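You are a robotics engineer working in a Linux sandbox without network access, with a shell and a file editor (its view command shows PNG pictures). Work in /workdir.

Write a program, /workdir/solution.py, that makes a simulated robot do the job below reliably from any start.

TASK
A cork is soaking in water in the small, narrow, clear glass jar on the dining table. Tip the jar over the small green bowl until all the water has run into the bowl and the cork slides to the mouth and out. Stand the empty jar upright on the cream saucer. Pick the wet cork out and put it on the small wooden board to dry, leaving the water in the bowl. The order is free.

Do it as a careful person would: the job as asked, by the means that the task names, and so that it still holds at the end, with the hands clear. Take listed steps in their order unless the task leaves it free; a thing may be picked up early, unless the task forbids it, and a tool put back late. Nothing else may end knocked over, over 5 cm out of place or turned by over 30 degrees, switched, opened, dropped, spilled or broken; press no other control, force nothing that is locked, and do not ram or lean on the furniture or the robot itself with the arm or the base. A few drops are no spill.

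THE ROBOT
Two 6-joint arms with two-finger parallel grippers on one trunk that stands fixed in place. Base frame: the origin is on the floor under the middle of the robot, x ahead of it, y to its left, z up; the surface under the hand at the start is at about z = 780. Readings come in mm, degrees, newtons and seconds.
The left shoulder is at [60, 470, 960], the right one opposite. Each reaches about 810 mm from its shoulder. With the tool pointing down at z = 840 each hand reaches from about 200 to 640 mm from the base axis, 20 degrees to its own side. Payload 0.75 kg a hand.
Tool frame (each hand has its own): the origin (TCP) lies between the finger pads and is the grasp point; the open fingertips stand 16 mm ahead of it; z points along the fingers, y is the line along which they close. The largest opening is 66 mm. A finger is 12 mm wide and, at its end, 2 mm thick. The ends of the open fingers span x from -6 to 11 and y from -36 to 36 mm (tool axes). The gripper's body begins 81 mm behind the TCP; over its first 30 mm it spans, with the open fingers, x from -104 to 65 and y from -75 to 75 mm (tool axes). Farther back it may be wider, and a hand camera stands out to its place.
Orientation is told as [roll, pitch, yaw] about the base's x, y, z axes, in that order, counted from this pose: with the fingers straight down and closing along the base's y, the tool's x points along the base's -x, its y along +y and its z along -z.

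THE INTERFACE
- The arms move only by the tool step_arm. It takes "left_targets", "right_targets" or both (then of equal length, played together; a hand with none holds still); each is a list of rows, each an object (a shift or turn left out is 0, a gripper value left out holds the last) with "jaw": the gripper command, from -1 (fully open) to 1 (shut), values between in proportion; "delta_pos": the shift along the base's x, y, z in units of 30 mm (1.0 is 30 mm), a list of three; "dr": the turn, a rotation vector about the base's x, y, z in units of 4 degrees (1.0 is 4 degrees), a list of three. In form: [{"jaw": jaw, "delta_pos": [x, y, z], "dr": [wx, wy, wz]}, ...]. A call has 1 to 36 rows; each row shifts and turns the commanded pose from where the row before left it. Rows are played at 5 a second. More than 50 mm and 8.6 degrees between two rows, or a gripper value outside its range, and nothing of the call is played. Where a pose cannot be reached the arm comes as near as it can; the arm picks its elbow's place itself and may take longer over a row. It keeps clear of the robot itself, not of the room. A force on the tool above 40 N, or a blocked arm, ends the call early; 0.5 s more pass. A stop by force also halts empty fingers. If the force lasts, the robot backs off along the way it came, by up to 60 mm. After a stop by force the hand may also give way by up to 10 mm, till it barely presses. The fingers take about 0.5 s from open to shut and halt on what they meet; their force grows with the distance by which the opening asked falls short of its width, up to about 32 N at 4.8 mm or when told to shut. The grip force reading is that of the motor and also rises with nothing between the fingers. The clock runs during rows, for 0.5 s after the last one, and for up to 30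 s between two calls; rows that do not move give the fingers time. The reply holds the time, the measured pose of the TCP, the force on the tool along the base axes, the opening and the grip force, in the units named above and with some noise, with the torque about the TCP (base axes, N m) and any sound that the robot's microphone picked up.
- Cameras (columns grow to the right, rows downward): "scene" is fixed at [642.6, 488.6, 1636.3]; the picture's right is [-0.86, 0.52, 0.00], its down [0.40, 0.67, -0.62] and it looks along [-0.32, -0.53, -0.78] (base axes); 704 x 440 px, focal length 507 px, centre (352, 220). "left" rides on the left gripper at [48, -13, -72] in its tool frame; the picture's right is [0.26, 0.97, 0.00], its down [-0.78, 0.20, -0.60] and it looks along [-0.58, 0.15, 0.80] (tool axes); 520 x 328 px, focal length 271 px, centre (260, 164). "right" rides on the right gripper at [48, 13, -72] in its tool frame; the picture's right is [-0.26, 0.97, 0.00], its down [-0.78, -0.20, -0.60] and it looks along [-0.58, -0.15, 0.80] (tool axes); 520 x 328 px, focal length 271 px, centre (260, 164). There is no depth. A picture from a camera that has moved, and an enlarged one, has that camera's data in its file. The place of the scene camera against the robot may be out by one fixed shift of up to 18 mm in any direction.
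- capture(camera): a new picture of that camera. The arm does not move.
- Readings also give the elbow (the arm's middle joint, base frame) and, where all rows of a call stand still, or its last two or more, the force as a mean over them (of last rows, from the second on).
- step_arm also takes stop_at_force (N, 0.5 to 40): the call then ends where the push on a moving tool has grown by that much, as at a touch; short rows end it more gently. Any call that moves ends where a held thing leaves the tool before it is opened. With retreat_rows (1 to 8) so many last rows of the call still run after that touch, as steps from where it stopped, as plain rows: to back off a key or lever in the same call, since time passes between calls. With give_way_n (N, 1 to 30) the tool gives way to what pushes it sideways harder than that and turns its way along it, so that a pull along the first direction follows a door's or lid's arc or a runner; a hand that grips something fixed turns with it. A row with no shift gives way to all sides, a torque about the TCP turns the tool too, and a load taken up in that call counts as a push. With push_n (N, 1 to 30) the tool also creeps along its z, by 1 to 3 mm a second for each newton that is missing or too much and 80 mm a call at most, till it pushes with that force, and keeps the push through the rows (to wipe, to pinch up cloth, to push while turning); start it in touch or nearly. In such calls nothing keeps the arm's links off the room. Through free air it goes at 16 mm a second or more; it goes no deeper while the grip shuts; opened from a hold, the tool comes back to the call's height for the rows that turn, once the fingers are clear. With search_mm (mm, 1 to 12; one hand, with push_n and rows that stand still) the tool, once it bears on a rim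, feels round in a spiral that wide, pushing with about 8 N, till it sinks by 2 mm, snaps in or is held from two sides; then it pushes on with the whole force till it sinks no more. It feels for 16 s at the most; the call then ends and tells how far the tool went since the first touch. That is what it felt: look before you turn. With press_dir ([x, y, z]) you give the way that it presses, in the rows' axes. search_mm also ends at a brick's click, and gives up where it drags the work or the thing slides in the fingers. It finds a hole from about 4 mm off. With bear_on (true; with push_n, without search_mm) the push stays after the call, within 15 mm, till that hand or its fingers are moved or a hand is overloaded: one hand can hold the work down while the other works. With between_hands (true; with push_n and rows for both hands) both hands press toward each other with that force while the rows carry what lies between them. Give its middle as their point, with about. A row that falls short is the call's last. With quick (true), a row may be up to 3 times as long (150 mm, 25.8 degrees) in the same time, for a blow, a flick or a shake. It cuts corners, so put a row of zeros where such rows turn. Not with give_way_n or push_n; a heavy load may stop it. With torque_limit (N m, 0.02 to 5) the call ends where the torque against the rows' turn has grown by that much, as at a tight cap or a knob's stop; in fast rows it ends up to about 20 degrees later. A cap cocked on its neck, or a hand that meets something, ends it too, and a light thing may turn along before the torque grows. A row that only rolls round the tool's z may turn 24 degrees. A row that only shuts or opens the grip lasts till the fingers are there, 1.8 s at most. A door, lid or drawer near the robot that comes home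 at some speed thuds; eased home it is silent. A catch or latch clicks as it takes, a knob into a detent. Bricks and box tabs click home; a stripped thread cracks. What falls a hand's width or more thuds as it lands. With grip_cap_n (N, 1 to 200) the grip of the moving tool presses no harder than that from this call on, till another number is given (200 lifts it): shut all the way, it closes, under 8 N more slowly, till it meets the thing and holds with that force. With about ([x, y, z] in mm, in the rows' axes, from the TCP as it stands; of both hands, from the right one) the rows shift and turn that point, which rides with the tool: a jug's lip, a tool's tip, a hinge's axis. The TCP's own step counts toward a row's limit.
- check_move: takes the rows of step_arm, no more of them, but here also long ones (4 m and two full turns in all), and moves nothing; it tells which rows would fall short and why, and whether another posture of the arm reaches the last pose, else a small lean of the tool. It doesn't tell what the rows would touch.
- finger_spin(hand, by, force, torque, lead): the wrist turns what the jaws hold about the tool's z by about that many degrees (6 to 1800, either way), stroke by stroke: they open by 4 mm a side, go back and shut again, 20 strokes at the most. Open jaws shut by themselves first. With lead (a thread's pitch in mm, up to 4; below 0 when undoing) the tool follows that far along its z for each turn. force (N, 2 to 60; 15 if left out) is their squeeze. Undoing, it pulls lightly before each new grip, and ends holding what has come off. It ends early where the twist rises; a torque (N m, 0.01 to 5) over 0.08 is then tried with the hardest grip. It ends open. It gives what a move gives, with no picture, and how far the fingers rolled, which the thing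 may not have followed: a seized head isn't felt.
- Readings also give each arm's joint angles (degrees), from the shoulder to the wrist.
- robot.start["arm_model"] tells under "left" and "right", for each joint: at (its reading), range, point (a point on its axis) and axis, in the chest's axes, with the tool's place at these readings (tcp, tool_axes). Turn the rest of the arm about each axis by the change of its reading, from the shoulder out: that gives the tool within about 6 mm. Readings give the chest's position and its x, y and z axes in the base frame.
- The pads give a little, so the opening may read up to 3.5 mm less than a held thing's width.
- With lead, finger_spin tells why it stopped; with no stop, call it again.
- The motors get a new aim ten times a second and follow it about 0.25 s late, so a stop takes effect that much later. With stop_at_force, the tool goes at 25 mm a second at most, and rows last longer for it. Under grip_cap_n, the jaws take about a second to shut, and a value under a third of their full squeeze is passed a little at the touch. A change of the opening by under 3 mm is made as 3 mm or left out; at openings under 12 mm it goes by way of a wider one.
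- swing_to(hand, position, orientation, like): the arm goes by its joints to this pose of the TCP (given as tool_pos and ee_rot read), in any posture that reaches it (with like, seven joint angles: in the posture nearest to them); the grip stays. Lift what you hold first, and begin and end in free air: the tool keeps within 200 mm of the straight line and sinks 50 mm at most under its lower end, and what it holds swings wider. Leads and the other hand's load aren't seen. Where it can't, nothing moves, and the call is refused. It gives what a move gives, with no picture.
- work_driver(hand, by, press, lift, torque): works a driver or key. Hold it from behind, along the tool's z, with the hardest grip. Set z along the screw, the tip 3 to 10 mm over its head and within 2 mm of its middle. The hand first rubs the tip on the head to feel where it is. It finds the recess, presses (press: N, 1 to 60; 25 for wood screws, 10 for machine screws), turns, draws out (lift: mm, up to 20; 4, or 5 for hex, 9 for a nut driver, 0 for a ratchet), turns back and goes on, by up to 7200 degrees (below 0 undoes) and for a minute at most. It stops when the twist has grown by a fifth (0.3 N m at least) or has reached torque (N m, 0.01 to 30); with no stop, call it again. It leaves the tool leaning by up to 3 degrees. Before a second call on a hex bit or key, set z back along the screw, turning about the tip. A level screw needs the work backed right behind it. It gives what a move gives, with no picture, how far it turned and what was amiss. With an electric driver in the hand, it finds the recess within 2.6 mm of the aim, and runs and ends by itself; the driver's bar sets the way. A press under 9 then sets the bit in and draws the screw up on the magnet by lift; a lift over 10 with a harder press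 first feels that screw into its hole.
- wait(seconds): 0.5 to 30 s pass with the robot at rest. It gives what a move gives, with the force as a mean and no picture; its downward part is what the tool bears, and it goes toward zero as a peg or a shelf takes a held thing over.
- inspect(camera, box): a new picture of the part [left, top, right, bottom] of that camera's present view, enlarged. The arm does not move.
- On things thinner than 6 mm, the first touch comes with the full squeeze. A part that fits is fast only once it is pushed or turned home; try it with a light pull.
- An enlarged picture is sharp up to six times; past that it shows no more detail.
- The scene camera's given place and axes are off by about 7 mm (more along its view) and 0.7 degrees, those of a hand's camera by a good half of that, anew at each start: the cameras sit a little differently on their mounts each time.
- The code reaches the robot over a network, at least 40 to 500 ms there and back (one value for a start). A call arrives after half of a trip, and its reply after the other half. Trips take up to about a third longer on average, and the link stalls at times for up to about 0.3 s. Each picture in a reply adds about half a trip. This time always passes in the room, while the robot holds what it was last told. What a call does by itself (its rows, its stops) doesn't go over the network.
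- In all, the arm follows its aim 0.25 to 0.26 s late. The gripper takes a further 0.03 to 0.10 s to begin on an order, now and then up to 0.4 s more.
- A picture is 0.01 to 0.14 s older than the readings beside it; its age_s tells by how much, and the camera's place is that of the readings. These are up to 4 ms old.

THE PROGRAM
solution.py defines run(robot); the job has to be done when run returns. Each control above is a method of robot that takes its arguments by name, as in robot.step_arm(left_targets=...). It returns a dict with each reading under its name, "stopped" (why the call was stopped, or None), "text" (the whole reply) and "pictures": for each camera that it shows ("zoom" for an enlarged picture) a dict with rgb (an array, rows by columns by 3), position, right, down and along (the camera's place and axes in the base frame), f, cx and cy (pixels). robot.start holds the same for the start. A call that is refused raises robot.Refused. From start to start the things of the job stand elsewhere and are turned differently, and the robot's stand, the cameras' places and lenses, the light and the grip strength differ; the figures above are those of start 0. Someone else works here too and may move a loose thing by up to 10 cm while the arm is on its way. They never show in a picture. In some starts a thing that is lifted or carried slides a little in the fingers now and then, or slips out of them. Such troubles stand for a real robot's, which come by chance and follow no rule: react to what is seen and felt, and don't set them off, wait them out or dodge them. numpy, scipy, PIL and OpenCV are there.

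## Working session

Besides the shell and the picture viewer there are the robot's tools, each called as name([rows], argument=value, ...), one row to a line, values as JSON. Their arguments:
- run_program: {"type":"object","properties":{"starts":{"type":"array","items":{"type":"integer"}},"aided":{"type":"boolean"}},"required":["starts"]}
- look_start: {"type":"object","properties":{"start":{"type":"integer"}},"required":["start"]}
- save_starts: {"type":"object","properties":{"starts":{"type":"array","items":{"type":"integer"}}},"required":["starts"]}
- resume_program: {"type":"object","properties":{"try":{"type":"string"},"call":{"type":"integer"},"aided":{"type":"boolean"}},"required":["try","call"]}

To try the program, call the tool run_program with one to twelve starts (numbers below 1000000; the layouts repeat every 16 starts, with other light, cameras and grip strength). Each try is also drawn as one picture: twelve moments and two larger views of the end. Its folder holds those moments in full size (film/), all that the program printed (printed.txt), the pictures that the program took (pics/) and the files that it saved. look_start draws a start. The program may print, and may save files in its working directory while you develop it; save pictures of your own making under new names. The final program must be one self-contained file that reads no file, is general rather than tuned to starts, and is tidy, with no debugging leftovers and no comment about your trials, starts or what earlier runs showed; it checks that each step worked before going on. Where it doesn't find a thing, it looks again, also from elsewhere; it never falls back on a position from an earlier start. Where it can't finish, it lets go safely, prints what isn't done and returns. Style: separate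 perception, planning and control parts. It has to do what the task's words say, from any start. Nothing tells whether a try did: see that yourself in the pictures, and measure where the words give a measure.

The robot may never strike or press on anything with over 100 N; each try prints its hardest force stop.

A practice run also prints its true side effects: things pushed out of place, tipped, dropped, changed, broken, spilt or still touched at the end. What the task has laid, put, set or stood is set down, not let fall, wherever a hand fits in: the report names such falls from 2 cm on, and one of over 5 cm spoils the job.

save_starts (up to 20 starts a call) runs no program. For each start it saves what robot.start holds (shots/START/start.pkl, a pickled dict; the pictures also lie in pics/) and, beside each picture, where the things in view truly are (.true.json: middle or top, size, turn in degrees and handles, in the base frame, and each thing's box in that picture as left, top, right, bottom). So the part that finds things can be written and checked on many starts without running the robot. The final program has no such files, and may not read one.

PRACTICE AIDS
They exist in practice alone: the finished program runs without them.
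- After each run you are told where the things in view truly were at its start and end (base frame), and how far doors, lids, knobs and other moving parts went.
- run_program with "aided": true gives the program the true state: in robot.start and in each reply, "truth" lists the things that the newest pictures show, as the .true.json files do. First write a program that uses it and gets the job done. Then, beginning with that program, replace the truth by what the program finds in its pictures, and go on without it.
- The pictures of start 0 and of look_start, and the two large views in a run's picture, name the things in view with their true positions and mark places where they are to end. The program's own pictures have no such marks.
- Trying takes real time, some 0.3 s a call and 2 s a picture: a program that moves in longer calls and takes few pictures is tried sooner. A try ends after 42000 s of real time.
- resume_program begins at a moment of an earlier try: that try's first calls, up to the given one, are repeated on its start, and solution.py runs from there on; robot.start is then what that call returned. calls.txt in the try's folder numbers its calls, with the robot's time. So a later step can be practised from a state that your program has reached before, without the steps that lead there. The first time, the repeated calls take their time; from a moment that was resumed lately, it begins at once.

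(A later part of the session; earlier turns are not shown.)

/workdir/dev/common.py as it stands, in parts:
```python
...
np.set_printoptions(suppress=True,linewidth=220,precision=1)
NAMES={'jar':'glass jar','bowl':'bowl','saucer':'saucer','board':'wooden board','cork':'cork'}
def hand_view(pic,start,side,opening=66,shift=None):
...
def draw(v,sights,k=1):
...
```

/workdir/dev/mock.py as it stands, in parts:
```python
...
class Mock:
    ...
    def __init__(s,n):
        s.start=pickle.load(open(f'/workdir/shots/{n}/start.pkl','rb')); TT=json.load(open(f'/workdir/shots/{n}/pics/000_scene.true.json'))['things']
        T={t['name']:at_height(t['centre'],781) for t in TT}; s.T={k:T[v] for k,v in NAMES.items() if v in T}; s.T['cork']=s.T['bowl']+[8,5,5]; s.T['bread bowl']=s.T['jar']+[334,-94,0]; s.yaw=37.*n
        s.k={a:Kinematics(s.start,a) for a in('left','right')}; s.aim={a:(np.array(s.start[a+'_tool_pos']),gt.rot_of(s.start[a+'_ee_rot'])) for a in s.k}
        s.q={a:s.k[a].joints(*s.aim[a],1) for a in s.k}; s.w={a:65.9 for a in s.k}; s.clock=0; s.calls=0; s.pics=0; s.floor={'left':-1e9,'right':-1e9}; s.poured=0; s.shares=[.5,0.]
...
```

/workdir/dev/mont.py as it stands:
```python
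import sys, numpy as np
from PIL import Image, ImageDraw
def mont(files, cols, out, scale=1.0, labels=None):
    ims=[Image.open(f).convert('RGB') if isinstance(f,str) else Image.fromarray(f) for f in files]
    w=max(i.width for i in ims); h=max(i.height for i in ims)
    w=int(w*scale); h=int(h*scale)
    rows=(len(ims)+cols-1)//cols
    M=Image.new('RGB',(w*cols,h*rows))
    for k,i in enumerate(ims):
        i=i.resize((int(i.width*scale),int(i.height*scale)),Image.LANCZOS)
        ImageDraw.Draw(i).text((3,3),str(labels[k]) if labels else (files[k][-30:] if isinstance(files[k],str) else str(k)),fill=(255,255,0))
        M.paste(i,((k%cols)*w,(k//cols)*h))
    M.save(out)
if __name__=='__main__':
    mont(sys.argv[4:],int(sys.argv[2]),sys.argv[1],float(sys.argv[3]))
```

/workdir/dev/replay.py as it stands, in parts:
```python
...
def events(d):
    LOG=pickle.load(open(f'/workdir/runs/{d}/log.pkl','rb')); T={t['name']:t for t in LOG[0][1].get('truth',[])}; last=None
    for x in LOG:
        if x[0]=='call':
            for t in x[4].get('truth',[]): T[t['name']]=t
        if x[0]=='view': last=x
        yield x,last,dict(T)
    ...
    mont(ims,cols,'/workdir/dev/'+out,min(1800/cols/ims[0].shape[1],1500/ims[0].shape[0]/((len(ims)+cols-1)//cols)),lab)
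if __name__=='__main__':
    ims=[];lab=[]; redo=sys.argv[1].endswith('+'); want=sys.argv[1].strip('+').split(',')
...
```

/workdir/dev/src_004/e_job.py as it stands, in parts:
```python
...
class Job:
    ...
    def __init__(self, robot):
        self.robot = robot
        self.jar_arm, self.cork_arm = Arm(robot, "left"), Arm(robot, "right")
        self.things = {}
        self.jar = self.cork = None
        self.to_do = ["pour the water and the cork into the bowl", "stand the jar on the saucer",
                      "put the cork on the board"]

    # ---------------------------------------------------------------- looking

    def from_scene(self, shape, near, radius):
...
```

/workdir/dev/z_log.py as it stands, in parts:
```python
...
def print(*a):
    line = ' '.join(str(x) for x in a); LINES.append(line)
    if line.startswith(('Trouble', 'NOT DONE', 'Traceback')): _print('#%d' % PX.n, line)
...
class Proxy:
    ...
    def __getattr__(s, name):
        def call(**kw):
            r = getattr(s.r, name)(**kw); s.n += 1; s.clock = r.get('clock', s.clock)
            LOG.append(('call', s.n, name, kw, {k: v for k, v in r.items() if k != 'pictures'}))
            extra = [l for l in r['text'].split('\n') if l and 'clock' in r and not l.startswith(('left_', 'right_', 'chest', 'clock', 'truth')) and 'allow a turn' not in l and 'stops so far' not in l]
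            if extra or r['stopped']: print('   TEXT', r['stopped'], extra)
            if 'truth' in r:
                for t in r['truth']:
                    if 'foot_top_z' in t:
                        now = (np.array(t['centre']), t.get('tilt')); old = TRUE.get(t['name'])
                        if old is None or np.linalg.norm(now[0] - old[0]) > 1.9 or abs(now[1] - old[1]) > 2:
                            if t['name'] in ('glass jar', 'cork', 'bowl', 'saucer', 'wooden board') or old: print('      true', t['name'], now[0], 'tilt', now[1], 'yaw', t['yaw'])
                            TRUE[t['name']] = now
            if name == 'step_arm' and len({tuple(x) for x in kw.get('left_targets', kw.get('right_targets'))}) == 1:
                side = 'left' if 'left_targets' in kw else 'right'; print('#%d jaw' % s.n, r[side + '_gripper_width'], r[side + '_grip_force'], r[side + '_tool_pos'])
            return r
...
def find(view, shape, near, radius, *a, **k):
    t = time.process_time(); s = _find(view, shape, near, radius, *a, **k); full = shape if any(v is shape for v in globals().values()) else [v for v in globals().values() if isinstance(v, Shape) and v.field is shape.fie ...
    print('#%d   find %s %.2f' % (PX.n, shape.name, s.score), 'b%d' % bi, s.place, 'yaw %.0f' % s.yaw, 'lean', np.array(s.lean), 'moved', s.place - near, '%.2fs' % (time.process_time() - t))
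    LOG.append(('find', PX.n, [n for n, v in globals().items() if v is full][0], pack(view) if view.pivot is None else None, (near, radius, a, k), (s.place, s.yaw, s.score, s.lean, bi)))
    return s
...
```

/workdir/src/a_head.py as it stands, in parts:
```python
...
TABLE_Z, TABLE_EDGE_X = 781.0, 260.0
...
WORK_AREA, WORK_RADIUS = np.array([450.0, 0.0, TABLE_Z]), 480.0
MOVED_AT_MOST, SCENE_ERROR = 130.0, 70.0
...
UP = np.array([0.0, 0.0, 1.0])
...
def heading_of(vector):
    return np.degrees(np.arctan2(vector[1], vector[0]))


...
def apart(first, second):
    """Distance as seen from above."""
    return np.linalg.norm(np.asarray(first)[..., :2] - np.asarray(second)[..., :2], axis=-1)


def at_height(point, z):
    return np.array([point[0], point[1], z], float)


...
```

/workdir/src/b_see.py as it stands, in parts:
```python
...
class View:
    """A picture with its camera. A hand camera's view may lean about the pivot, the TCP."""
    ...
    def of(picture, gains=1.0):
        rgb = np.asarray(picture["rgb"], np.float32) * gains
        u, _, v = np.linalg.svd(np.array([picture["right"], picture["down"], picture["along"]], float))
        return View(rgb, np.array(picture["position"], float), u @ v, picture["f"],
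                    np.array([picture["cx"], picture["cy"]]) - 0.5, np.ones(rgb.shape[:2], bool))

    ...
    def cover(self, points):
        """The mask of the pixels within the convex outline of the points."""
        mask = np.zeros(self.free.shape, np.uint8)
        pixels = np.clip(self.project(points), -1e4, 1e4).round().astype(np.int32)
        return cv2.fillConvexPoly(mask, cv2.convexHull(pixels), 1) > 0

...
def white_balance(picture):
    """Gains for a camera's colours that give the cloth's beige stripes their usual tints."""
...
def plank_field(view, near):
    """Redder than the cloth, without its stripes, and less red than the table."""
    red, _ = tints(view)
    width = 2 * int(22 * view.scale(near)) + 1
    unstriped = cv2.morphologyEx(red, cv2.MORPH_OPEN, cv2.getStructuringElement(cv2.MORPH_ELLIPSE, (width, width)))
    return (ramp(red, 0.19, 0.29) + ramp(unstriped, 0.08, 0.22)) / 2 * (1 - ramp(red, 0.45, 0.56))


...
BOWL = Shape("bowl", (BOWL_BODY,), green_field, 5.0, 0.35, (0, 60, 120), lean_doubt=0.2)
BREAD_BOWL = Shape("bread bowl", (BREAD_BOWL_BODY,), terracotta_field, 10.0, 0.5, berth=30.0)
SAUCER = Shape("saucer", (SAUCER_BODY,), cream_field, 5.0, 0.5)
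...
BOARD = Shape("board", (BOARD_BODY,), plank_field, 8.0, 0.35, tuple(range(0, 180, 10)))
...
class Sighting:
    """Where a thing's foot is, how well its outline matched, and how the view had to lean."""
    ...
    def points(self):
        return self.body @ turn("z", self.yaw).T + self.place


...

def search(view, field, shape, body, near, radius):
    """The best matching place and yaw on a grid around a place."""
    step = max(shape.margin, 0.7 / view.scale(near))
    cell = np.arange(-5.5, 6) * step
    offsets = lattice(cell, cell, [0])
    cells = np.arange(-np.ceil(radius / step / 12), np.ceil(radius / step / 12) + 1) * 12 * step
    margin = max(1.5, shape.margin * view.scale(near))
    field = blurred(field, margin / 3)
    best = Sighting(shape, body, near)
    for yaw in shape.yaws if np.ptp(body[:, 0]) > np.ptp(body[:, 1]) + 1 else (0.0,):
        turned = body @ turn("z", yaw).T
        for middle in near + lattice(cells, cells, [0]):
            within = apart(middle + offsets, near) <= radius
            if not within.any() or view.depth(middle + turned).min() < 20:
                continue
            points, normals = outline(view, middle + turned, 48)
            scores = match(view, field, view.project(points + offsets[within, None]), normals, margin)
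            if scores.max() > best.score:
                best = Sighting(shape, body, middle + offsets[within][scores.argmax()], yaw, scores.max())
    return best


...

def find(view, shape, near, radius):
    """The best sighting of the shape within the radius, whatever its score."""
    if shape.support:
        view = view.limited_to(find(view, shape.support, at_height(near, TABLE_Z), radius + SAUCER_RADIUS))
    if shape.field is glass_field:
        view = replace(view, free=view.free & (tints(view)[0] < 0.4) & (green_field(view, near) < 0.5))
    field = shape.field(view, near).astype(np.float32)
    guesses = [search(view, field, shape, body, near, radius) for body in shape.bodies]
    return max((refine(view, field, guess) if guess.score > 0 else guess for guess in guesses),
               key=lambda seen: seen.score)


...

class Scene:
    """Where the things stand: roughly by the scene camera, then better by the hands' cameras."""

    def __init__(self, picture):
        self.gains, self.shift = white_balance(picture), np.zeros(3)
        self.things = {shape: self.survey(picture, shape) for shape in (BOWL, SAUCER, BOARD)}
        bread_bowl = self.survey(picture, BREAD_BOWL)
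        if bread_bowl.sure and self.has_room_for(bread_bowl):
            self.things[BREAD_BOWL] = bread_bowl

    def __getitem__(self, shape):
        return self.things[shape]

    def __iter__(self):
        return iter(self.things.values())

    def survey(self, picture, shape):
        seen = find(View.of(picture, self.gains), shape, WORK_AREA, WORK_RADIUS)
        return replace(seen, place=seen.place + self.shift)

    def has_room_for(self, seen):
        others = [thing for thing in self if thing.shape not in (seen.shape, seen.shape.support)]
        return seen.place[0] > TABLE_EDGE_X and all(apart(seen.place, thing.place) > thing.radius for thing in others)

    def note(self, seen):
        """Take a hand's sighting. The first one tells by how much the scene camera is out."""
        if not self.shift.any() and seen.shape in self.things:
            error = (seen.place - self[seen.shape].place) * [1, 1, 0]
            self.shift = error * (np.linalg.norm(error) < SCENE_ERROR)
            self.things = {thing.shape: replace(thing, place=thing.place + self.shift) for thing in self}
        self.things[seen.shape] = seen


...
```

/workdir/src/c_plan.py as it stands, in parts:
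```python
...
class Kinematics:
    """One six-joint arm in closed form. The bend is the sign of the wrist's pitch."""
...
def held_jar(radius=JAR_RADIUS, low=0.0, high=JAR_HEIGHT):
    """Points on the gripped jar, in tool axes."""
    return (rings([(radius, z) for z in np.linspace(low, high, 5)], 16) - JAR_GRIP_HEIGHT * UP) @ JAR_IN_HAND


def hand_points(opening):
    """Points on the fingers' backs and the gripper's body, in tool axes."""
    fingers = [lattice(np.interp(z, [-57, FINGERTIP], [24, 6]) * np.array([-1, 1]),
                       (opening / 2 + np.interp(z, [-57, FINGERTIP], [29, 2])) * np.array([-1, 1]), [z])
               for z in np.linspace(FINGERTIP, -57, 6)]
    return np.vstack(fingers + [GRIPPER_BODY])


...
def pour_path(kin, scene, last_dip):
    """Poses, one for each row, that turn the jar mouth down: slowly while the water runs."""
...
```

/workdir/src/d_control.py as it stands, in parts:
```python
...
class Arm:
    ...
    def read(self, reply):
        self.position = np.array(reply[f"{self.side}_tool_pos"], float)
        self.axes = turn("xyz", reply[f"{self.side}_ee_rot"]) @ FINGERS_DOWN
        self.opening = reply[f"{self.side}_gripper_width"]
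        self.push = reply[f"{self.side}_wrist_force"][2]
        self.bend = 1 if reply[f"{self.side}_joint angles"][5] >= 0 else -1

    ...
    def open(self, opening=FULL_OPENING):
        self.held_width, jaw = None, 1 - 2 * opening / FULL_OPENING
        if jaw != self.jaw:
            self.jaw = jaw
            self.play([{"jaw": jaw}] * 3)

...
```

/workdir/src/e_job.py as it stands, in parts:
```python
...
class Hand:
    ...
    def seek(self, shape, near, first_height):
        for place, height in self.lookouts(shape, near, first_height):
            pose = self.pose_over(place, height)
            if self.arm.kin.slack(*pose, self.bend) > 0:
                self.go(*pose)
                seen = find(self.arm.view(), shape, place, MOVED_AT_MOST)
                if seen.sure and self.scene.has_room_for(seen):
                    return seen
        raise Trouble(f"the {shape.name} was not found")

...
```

View /workdir/runs/011_start201/pics/000_scene.png

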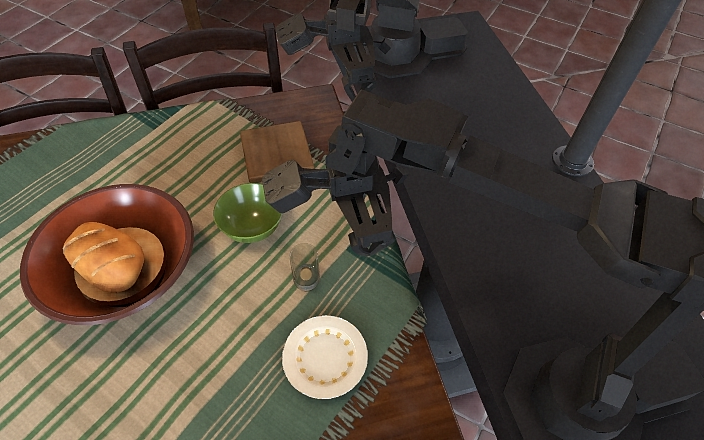

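```bash
cd /workdir/dev; cat > t_sc2.py <<'EOF'
from replay import *
ims=[]
for d in sys.argv[1:]:
    L=pickle.load(open(f'/workdir/runs/{d}/log.pkl','rb')); pic=L[0][1]['pictures']['scene']; g=white_balance(pic); v=View.of(pic,g); print(d,g)
    SS=[find(v,sh,WORK_AREA,WORK_RADIUS) for sh in (BOWL,SAUCER,BOARD,BREAD_BOWL)]
    ims+= [np.asarray(pic['rgb']),draw(v,SS),np.repeat((np.clip(plank_field(v,WORK_AREA),0,1)*255).astype(np.uint8)[...,None],3,2)]
mont(ims,3,'m0.png',.85,['']*len(ims))
EOF
python t_sc2.py 011_start211 011_start201 010_start20
```

```text
011_start211 [1. 1. 1.]
011_start201 [1. 1. 1.]
010_start20 [1. 1. 1.]
```

View /workdir/dev/m0.png

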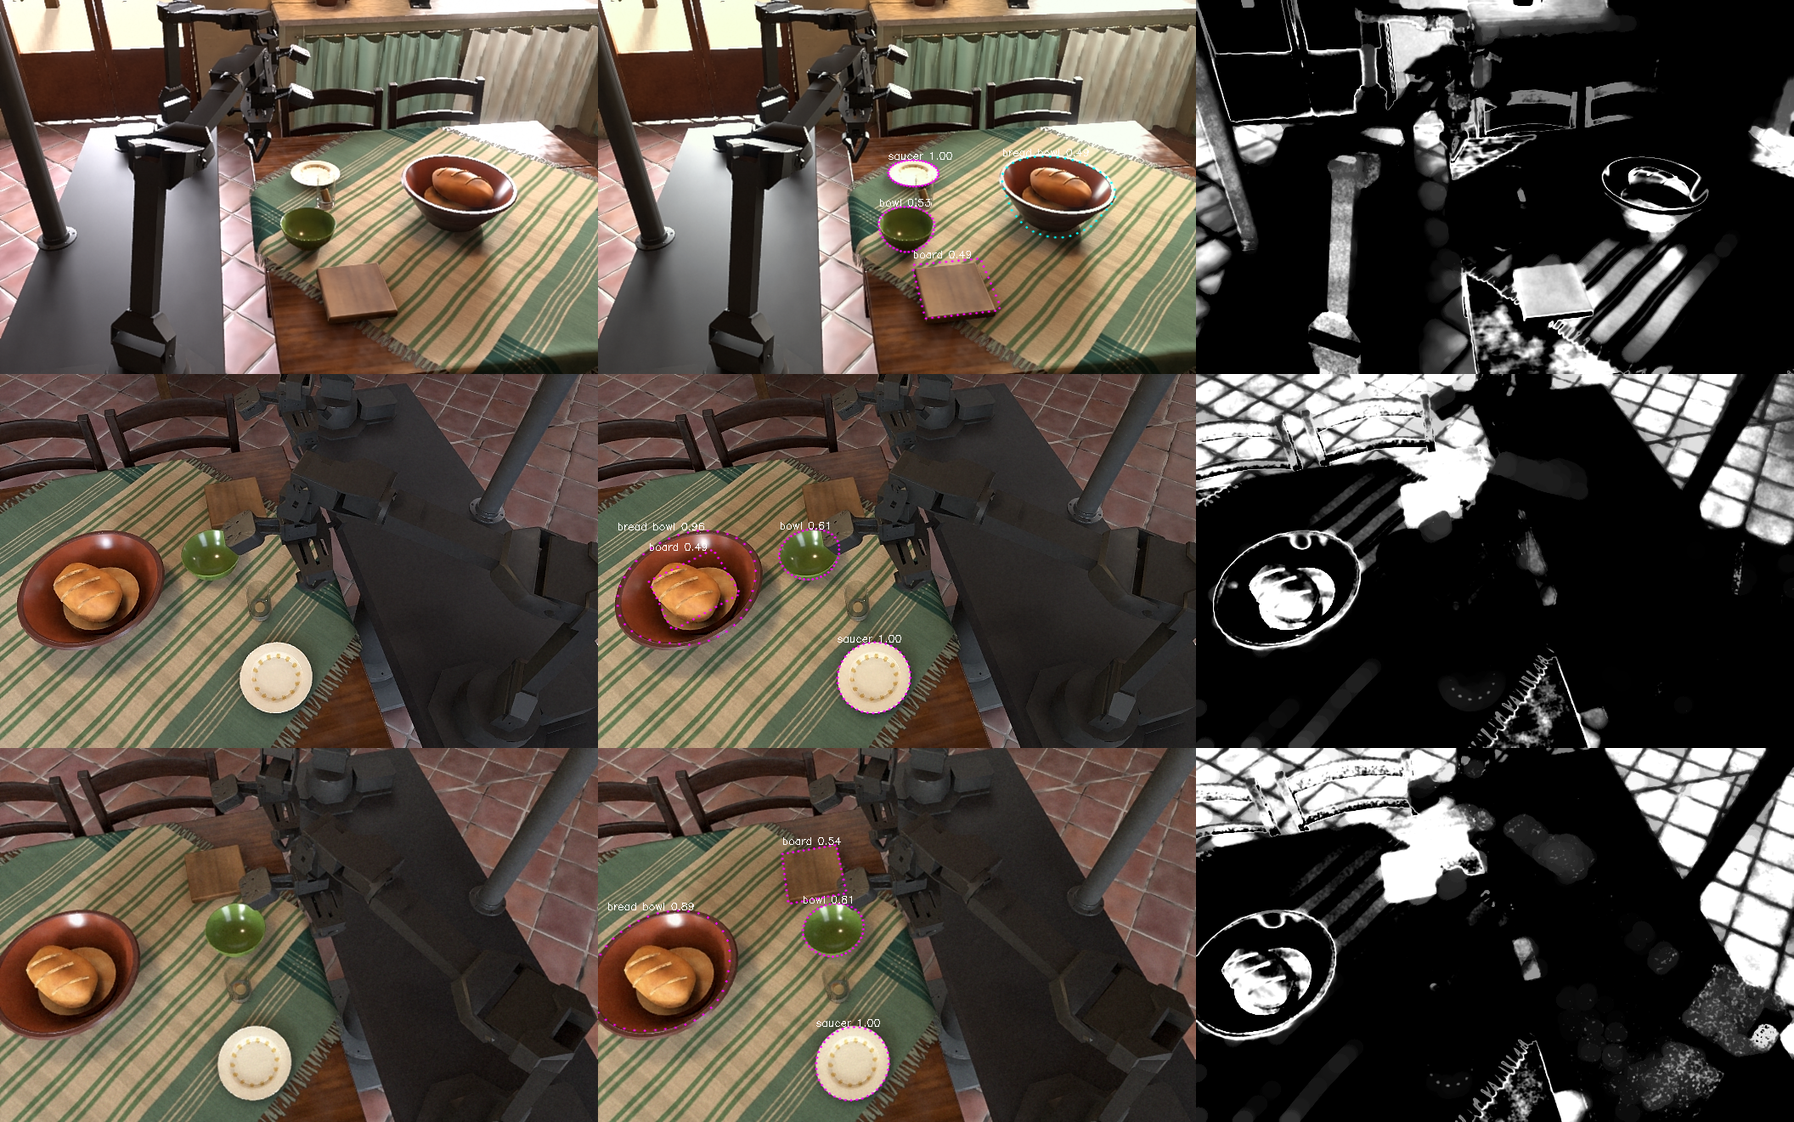

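save_starts(starts=[300,301,302,303,304,305,306,307,308,309,310,311,312,313,314,315,316,317,318,319])

```text
shots/300: start.pkl, pics/000_scene.true.json, pics/000_right.true.json, pics/000_left.true.json
shots/301: start.pkl, pics/000_scene.true.json, pics/000_right.true.json, pics/000_left.true.json
shots/302: start.pkl, pics/000_scene.true.json, pics/000_right.true.json, pics/000_left.true.json
shots/303: start.pkl, pics/000_scene.true.json, pics/000_right.true.json, pics/000_left.true.json
shots/304: start.pkl, pics/000_scene.true.json, pics/000_right.true.json, pics/000_left.true.json
shots/305: start.pkl, pics/000_scene.true.json, pics/000_right.true.json, pics/000_left.true.json
shots/306: start.pkl, pics/000_scene.true.json, pics/000_right.true.json, pics/000_left.true.json
shots/307: start.pkl, pics/000_scene.true.json, pics/000_right.true.json, pics/000_left.true.json
shots/308: start.pkl, pics/000_scene.true.json, pics/000_right.true.json, pics/000_left.true.json
shots/309: start.pkl, pics/000_scene.true.json, pics/000_right.true.json, pics/000_left.true.json
shots/310: start.pkl, pics/000_scene.true.json, pics/000_right.true.json, pics/000_left.true.json
shots/311: start.pkl, pics/000_scene.true.json, pics/000_right.true.json, pics/000_left.true.json
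shots/312: start.pkl, pics/000_scene.true.json, pics/000_right.true.json, pics/000_left.true.json
shots/313: start.pkl, pics/000_scene.true.json, pics/000_right.true.json, pics/000_left.true.json
shots/314: start.pkl, pics/000_scene.true.json, pics/000_right.true.json, pics/000_left.true.json
shots/315: start.pkl, pics/000_scene.true.json, pics/000_right.true.json, pics/000_left.true.json
shots/316: start.pkl, pics/000_scene.true.json, pics/000_right.true.json, pics/000_left.true.json
shots/317: start.pkl, pics/000_scene.true.json, pics/000_right.true.json, pics/000_left.true.json
shots/318: start.pkl, pics/000_scene.true.json, pics/000_right.true.json, pics/000_left.true.json
shots/319: start.pkl, pics/000_scene.true.json, pics/000_right.true.json, pics/000_left.true.json
```

save_starts(starts=[320,321,322,323,324,325,326,327,328,329,330,331,332,333,334,335,336,337,338,339])

```text
shots/320: start.pkl, pics/000_scene.true.json, pics/000_right.true.json, pics/000_left.true.json
shots/321: start.pkl, pics/000_scene.true.json, pics/000_right.true.json, pics/000_left.true.json
shots/322: start.pkl, pics/000_scene.true.json, pics/000_right.true.json, pics/000_left.true.json
shots/323: start.pkl, pics/000_scene.true.json, pics/000_right.true.json, pics/000_left.true.json
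shots/324: start.pkl, pics/000_scene.true.json, pics/000_right.true.json, pics/000_left.true.json
shots/325: start.pkl, pics/000_scene.true.json, pics/000_right.true.json, pics/000_left.true.json
shots/326: start.pkl, pics/000_scene.true.json, pics/000_right.true.json, pics/000_left.true.json
shots/327: start.pkl, pics/000_scene.true.json, pics/000_right.true.json, pics/000_left.true.json
shots/328: start.pkl, pics/000_scene.true.json, pics/000_right.true.json, pics/000_left.true.json
shots/329: start.pkl, pics/000_scene.true.json, pics/000_right.true.json, pics/000_left.true.json
shots/330: start.pkl, pics/000_scene.true.json, pics/000_right.true.json, pics/000_left.true.json
shots/331: start.pkl, pics/000_scene.true.json, pics/000_right.true.json, pics/000_left.true.json
shots/332: start.pkl, pics/000_scene.true.json, pics/000_right.true.json, pics/000_left.true.json
shots/333: start.pkl, pics/000_scene.true.json, pics/000_right.true.json, pics/000_left.true.json
shots/334: start.pkl, pics/000_scene.true.json, pics/000_right.true.json, pics/000_left.true.json
shots/335: start.pkl, pics/000_scene.true.json, pics/000_right.true.json, pics/000_left.true.json
shots/336: start.pkl, pics/000_scene.true.json, pics/000_right.true.json, pics/000_left.true.json
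shots/337: start.pkl, pics/000_scene.true.json, pics/000_right.true.json, pics/000_left.true.json
shots/338: start.pkl, pics/000_scene.true.json, pics/000_right.true.json, pics/000_left.true.json
shots/339: start.pkl, pics/000_scene.true.json, pics/000_right.true.json, pics/000_left.true.json
```

save_starts(starts=[340,341,342,343,344,345,346,347,348,349,350,351,352,353,354,355,356,357,358,359])

```text
shots/340: start.pkl, pics/000_scene.true.json, pics/000_right.true.json, pics/000_left.true.json
shots/341: start.pkl, pics/000_scene.true.json, pics/000_right.true.json, pics/000_left.true.json
shots/342: start.pkl, pics/000_scene.true.json, pics/000_right.true.json, pics/000_left.true.json
shots/343: start.pkl, pics/000_scene.true.json, pics/000_right.true.json, pics/000_left.true.json
shots/344: start.pkl, pics/000_scene.true.json, pics/000_right.true.json, pics/000_left.true.json
shots/345: start.pkl, pics/000_scene.true.json, pics/000_right.true.json, pics/000_left.true.json
shots/346: start.pkl, pics/000_scene.true.json, pics/000_right.true.json, pics/000_left.true.json
shots/347: start.pkl, pics/000_scene.true.json, pics/000_right.true.json, pics/000_left.true.json
shots/348: start.pkl, pics/000_scene.true.json, pics/000_right.true.json, pics/000_left.true.json
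shots/349: start.pkl, pics/000_scene.true.json, pics/000_right.true.json, pics/000_left.true.json
shots/350: start.pkl, pics/000_scene.true.json, pics/000_right.true.json, pics/000_left.true.json
shots/351: start.pkl, pics/000_scene.true.json, pics/000_right.true.json, pics/000_left.true.json
shots/352: start.pkl, pics/000_scene.true.json, pics/000_right.true.json, pics/000_left.true.json
shots/353: start.pkl, pics/000_scene.true.json, pics/000_right.true.json, pics/000_left.true.json
shots/354: start.pkl, pics/000_scene.true.json, pics/000_right.true.json, pics/000_left.true.json
shots/355: start.pkl, pics/000_scene.true.json, pics/000_right.true.json, pics/000_left.true.json
shots/356: start.pkl, pics/000_scene.true.json, pics/000_right.true.json, pics/000_left.true.json
shots/357: start.pkl, pics/000_scene.true.json, pics/000_right.true.json, pics/000_left.true.json
shots/358: start.pkl, pics/000_scene.true.json, pics/000_right.true.json, pics/000_left.true.json
shots/359: start.pkl, pics/000_scene.true.json, pics/000_right.true.json, pics/000_left.true.json
```

```bash
cd /workdir; python - <<'EOF'
def sub(p, a, b):
    s=open(p).read(); assert s.count(a)==1,(p,a,s.count(a)); open(p,'w').write(s.replace(a,b))
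p='src/b_see.py'
sub(p,'''        self.things = {shape: self.survey(picture, shape) for shape in (BOWL, SAUCER, BOARD)}
        bread_bowl = self.survey(picture, BREAD_BOWL)
        if bread_bowl.sure and self.has_room_for(bread_bowl):
            self.things[BREAD_BOWL] = bread_bowl
''','''        self.things = {}
        bread_bowl = self.survey(picture, BREAD_BOWL)
        if bread_bowl.sure:
            self.things[BREAD_BOWL] = bread_bowl
        for shape in (BOWL, SAUCER, BOARD):
            self.things[shape] = self.survey(picture, shape)
''')
sub(p,'''        seen = find(View.of(picture, self.gains), shape, WORK_AREA, WORK_RADIUS)
''','''        """The bread has the board's colour, so its bowl is left out of the picture."""
        view = View.of(picture, self.gains)
        if BREAD_BOWL in self.things:
            view.free = ~view.cover(self[BREAD_BOWL].points() - self.shift)
        seen = find(view, shape, WORK_AREA, WORK_RADIUS)
''')
sub(p,"terracotta_field, 10.0, 0.5, berth","terracotta_field, 10.0, 0.35, berth")
EOF
cat > dev/t_scene.py <<'EOF'
from common import *
from multiprocessing import Pool
def one(n):
    if isinstance(n,str): st=pickle.load(open(f'/workdir/runs/{n}/log.pkl','rb'))[0][1]; TT=st['truth']
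    else: st=pickle.load(open(f'/workdir/shots/{n}/start.pkl','rb')); TT=json.load(open(f'/workdir/shots/{n}/pics/000_scene.true.json'))['things']
    T={t['name']:at_height(t['centre'],781) for t in TT}
    T['bread']=T['saucer']+[334,-254,0]
    pic=st['pictures']['scene']; sc=Scene(pic); v=View.of(pic,sc.gains); row=[]; SS=[]
    for sh,k in((BOWL,'bowl'),(SAUCER,'saucer'),(BOARD,'wooden board'),(BREAD_BOWL,'bread')):
        s=sc.things.get(sh) or sc.survey(pic,sh); SS.append(s)
        m=v.cover(s.points())|v.cover(sc[BREAD_BOWL].points()) if BREAD_BOWL in sc.things else v.cover(s.points()); f=v.free&~(cv2.dilate(m.astype(np.uint8),np.ones((9,9)))>0)
        s2=find(replace(v,free=f),sh,WORK_AREA,WORK_RADIUS)
        row.append([*(s.place-T[k])[:2],s.score,s2.score])
    return n,np.array(row),v.position,draw(v,SS)
if __name__=='__main__':
    R=Pool(os.cpu_count()).map(one,sorted(int(x) for x in os.listdir('/workdir/shots'))+['011_start201','011_start211']); A=np.array([r[1] for r in R]); np.set_printoptions(precision=2)
    for k,nm in enumerate(['bowl','saucer','board','bread']):
        rel=A[:,k,:2]-A[:,0,:2]; print(nm,'abs err max',np.sort(np.linalg.norm(A[:,k,:2],axis=1))[-3:].round(),'rel to bowl max',np.linalg.norm(rel,axis=1).max().round(),'scores',np.sort(A[:,k,2])[:5],'false',np.sort(A[:,k,3])[-4:],'least margin',np.sort(A[:,k,2]-A[:,k,3])[:4])
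    mg=A[:,:,2]-A[:,:,3]; idx=list(np.argsort(mg[:,2])[:4])+list(np.argsort(mg[:,3])[:2])+list(np.argsort(mg[:,0])[:2])+list(np.argsort(mg[:,1])[:1])
    mont([R[i][3] for i in idx],3,'m0.png',.8,[R[i][0] for i in idx])
EOF
cd dev; time python t_scene.py
```

```text
bowl abs err max [46. 46. 54.] rel to bowl max 0.0 scores [0.49 0.52 0.52 0.53 0.55] false [0.14 0.14 0.14 0.17] least margin [0.45 0.46 0.47 0.47]
saucer abs err max [48. 52. 61.] rel to bowl max 15.0 scores [0.74 0.85 0.9  0.9  0.92] false [0.56 0.58 0.64 0.7 ] least margin [0.26 0.3  0.34 0.36]
board abs err max [ 45.  60. 348.] rel to bowl max 359.0 scores [0.1  0.43 0.44 0.46 0.46] false [0.46 0.46 0.5  0.52] least margin [-0.16  0.    0.03  0.04]
bread abs err max [ 67. 573. 595.] rel to bowl max 579.0 scores [0.35 0.39 0.43 0.44 0.46] false [0.62 0.64 0.65 0.66] least margin [-0.    0.    0.05  0.05]
real	4m43.041s
user	9m8.800s
sys	0m0.751s
```

View /workdir/dev/m0.png

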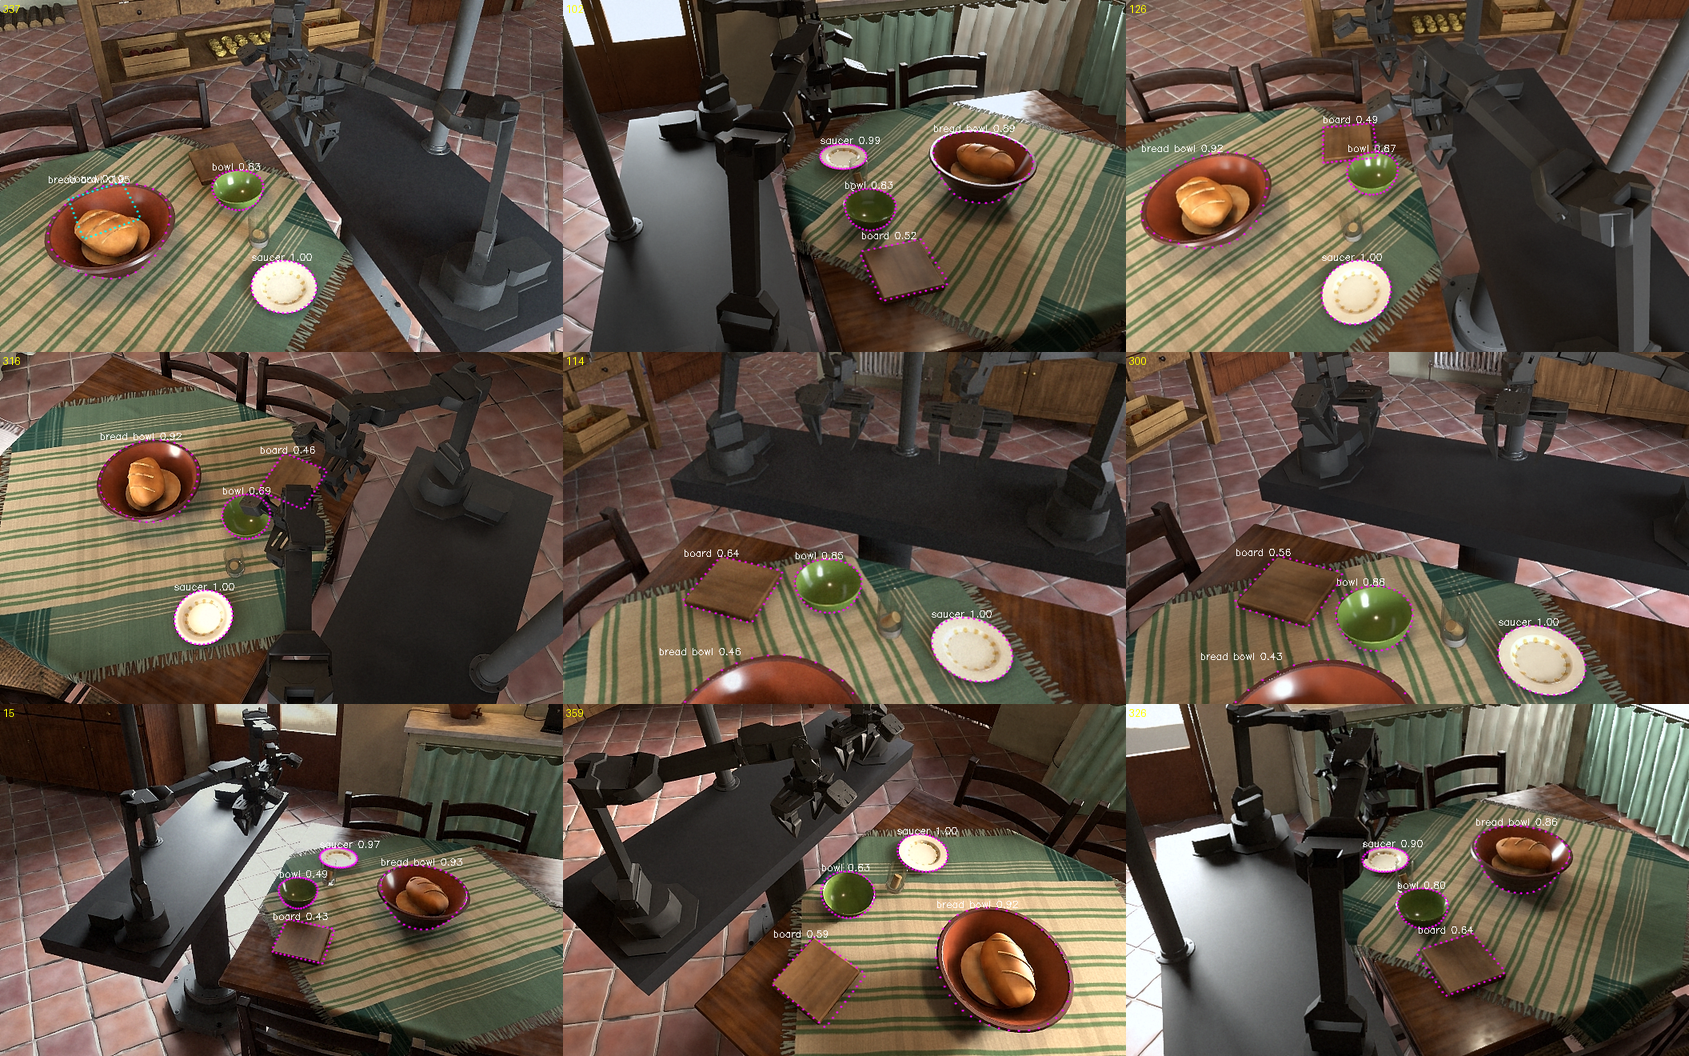

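```bash
cd /workdir; python - <<'EOF'
def sub(p, a, b):
    s=open(p).read(); assert s.count(a)==1,(p,a,s.count(a)); open(p,'w').write(s.replace(a,b))
p='src/b_see.py'
sub(p,'''def search(view, field, shape, body, near, radius):''','''def search(view, field, shape, body, near, radius, has_room):''')
sub(p,'''            within = apart(middle + offsets, near) <= radius
''','''            within = (apart(middle + offsets, near) <= radius) & has_room(shape, middle + offsets)
''')
sub(p,'''def find(view, shape, near, radius):
    """The best sighting of the shape within the radius, whatever its score."""''','''def find(view, shape, near, radius, has_room=lambda shape, places: True):
    """The best sighting of the shape within the radius, whatever its score."""''')
sub(p,"search(view, field, shape, body, near, radius) for body","search(view, field, shape, body, near, radius, has_room) for body")
s=open(p).read(); a=s.index('class Scene'); b=s.index('    def note(')
s=s[:a]+'''class Scene:
    """Where the things stand: roughly by the scene camera, then better by the hands' cameras."""

    def __init__(self, picture):
        self.gains, self.shift, self.things = white_balance(picture), np.zeros(3), {}
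        for shape in (BOWL, SAUCER, BREAD_BOWL, BOARD):
            seen = self.survey(picture, shape)
            if seen.sure or shape is not BREAD_BOWL:
                self.things[shape] = seen

    def __getitem__(self, shape):
        return self.things[shape]

    def __iter__(self):
        return iter(self.things.values())

    def survey(self, picture, shape):
        view = View.of(picture, self.gains)
        view.position += self.shift
        return find(view, shape, WORK_AREA, WORK_RADIUS, self.has_room)

    def has_room(self, shape, places):
        """Tells for each place whether the shape could stand there: on the table, and not within another thing."""
        radius = apart(shape.bodies[0], 0 * UP).max()
        room = places[:, 0] > TABLE_EDGE_X + radius / 2
        for thing in self:
            if thing.shape not in (shape, shape.support) and shape is not thing.shape.support:
                room &= apart(places, thing.place) > max(radius, thing.radius) + min(radius, thing.radius) / 3
        return room

'''+s[b:]
open(p,'w').write(s)
p='src/e_job.py'
sub(p,'''                seen = find(self.arm.view(), shape, place, MOVED_AT_MOST)
                if seen.sure and self.scene.has_room_for(seen):
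''','''                seen = find(self.arm.view(), shape, place, MOVED_AT_MOST, self.scene.has_room)
                if seen.sure:
''')
sub('dev/t_scene.py',"m=v.cover(s.points())|v.cover(sc[BREAD_BOWL].points()) if BREAD_BOWL in sc.things else v.cover(s.points()); f=v.free&~(cv2.dilate(m.astype(np.uint8),np.ones((9,9)))>0)","pass")
sub('dev/t_scene.py',"s2=find(replace(v,free=f),sh,WORK_AREA,WORK_RADIUS)","s2=find(v,sh,WORK_AREA,WORK_RADIUS,lambda shp,P:(sc.has_room(shp,P) if sh in (BOARD,BREAD_BOWL) else P[:,0]>290)&(apart(P,T[k])>130))")
sub('dev/t_scene.py',"row.append([*(s.place-T[k])[:2],s.score,s2.score])","row.append([*(s.place-T[k])[:2],s.score,s2.score])\n        if s2.score>s.score-.12 or apart(s.place,T[k])>70: print(n,k,'%.2f'%s.score,s.place-T[k],'false %.2f'%s2.score,s2.place,s2.place-T[k],flush=True)")
EOF
cd dev; time python t_scene.py
```

```text
102 wooden board 0.52 [22.6 11.5 -0. ] false 0.53 [ 388.7 -476.4  781. ] [ -31.3 -196.4   -0. ]
9 wooden board 0.56 [ 3.2 13.9 -0. ] false 0.45 [ 753.3 -222.3  781. ] [333.3   7.7   0. ]
13 bread 0.39 [-347.   483.6    0. ] false 0.39 [457.  409.6 781. ] [-347.   483.6    0. ]
114 bread 0.46 [-20.    0.3   0. ] false 0.46 [422.2 459.8 781. ] [-381.8  433.8   -0. ]
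326 saucer 0.90 [ 4.4 47.6  0. ] false 0.81 [866.2 168.6 781. ] [446.2 -61.4   0. ]
337 wooden board 0.26 [-15.8  -7.8   0. ] false 0.36 [310.7 444.2 781. ] [-109.3  674.2    0. ]
352 bread 0.35 [-335.3  464.9   -0. ] false 0.35 [468.7 440.9 781. ] [-335.3  464.9   -0. ]
343 saucer 0.80 [ 444.9 -110.6   -0. ] false 0.80 [914.9  69.4 781. ] [ 444.9 -110.6   -0. ]
011_start211 bread 0.49 [-19.3 -22.4  -0. ] false 0.46 [828.  122.1 781. ] [24.  96.1  0. ]
bowl abs err max [46. 46. 54.] rel to bowl max 0.0 scores [0.49 0.5  0.52 0.52 0.53] false [0.14 0.14 0.14 0.15] least margin [0.35 0.43 0.47 0.47]
saucer abs err max [ 52.  61. 458.] rel to bowl max 452.0 scores [0.8  0.85 0.9  0.9  0.92] false [0.77 0.8  0.81 0.82] least margin [0.   0.09 0.18 0.19]
board abs err max [45. 45. 60.] rel to bowl max 19.0 scores [0.26 0.43 0.44 0.46 0.46] false [0.45 0.46 0.5  0.53] least margin [-0.11 -0.01  0.11  0.13]
bread abs err max [ 67. 573. 595.] rel to bowl max 579.0 scores [0.35 0.39 0.43 0.44 0.46] false [0.5  0.52 0.54 0.6 ] least margin [-0.    0.    0.    0.02]
real	3m0.697s
user	5m54.673s
sys	0m0.463s
```

```bash
cd /workdir/dev; cat > t_bb.py <<'EOF'
from common import *
for n in range(16):
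    st=pickle.load(open(f'/workdir/shots/{n}/start.pkl','rb')); T={t['name']:at_height(t['centre'],781) for t in json.load(open(f'/workdir/shots/{n}/pics/000_scene.true.json'))['things']}
    bb=T['saucer']+[334,-254,0]; kin=Kinematics(st,'left'); out=[]
    for with_bb in (0,1):
        sc=Scene.__new__(Scene); sc.things={sh:Sighting(sh,sh.bodies[0],p) for sh,p in [(BOWL,T['bowl']),(SAUCER,T['saucer']),(BOARD,T['wooden board'])]+[(BREAD_BOWL,bb)]*with_bb}
        path=pour_path(kin,sc,6.); pts=np.vstack([hand_points(52),held_jar()]); P=np.vstack([pts@A.T+p for p,A in path])
        r=np.maximum(apart(P,bb)-140,0); h=np.maximum(P[:,2]-781-108,0); out.append('gap %.0f maxz %.0f head %.0f'%(np.hypot(r,h).min(),max(p[2] for p,_ in path),heading_of(path[0][1][:,2])))
    print(n,T['bowl'][:2],'dist',apart(T['bowl'],bb).round(),out)
EOF
python t_bb.py; cat > t_sc3.py <<'EOF'
from common import *
ims=[]
for n in sys.argv[1:]:
    pic=pickle.load(open(f'/workdir/shots/{n}/start.pkl','rb'))['pictures']['scene']; sc=Scene(pic); v=View.of(pic,sc.gains); ims.append(draw(v,list(sc)))
mont(ims,3,'m0.png',.85,sys.argv[1:])
EOF
python t_sc3.py 343 326 13 352 337 102
```

```text
0 [402. -70.] dist 405.0 ['gap 156 maxz 923 head -38', 'gap 156 maxz 923 head -38']
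1 [418. -43.] dist 343.0 ['gap 94 maxz 923 head -35', 'gap 94 maxz 923 head -35']
2 [434. -22.] dist 373.0 ['gap 126 maxz 923 head -33', 'gap 126 maxz 923 head -33']
3 [396. -33.] dist 412.0 ['gap 163 maxz 923 head -36', 'gap 163 maxz 923 head -36']
4 [401. -67.] dist 356.0 ['gap 107 maxz 923 head -38', 'gap 107 maxz 923 head -38']
5 [354. -65.] dist 402.0 ['gap 153 maxz 923 head -41', 'gap 153 maxz 923 head -41']
6 [404. -85.] dist 355.0 ['gap 106 maxz 923 head -38', 'gap 106 maxz 923 head -38']
7 [ 400. -109.] dist 406.0 ['gap 157 maxz 923 head -40', 'gap 157 maxz 923 head -40']
8 [555. -90.] dist 258.0 ['gap 16 maxz 923 head -29', 'gap 33 maxz 952 head -29']
9 [504. -34.] dist 257.0 ['gap 10 maxz 923 head -29', 'gap 34 maxz 923 head 1']
10 [403. -65.] dist 403.0 ['gap 155 maxz 923 head -37', 'gap 155 maxz 923 head -37']
11 [510. -67.] dist 297.0 ['gap 51 maxz 923 head -30', 'gap 51 maxz 923 head -30']
12 [ 514. -120.] dist 294.0 ['gap 52 maxz 923 head -32', 'gap 52 maxz 923 head -32']
13 [ 367. -140.] dist 442.0 ['gap 192 maxz 923 head -43', 'gap 192 maxz 923 head -43']
14 [ 404. -142.] dist 406.0 ['gap 156 maxz 923 head -41', 'gap 156 maxz 923 head -41']
15 [ 446. -130.] dist 412.0 ['gap 163 maxz 923 head -37', 'gap 163 maxz 923 head -37']
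```

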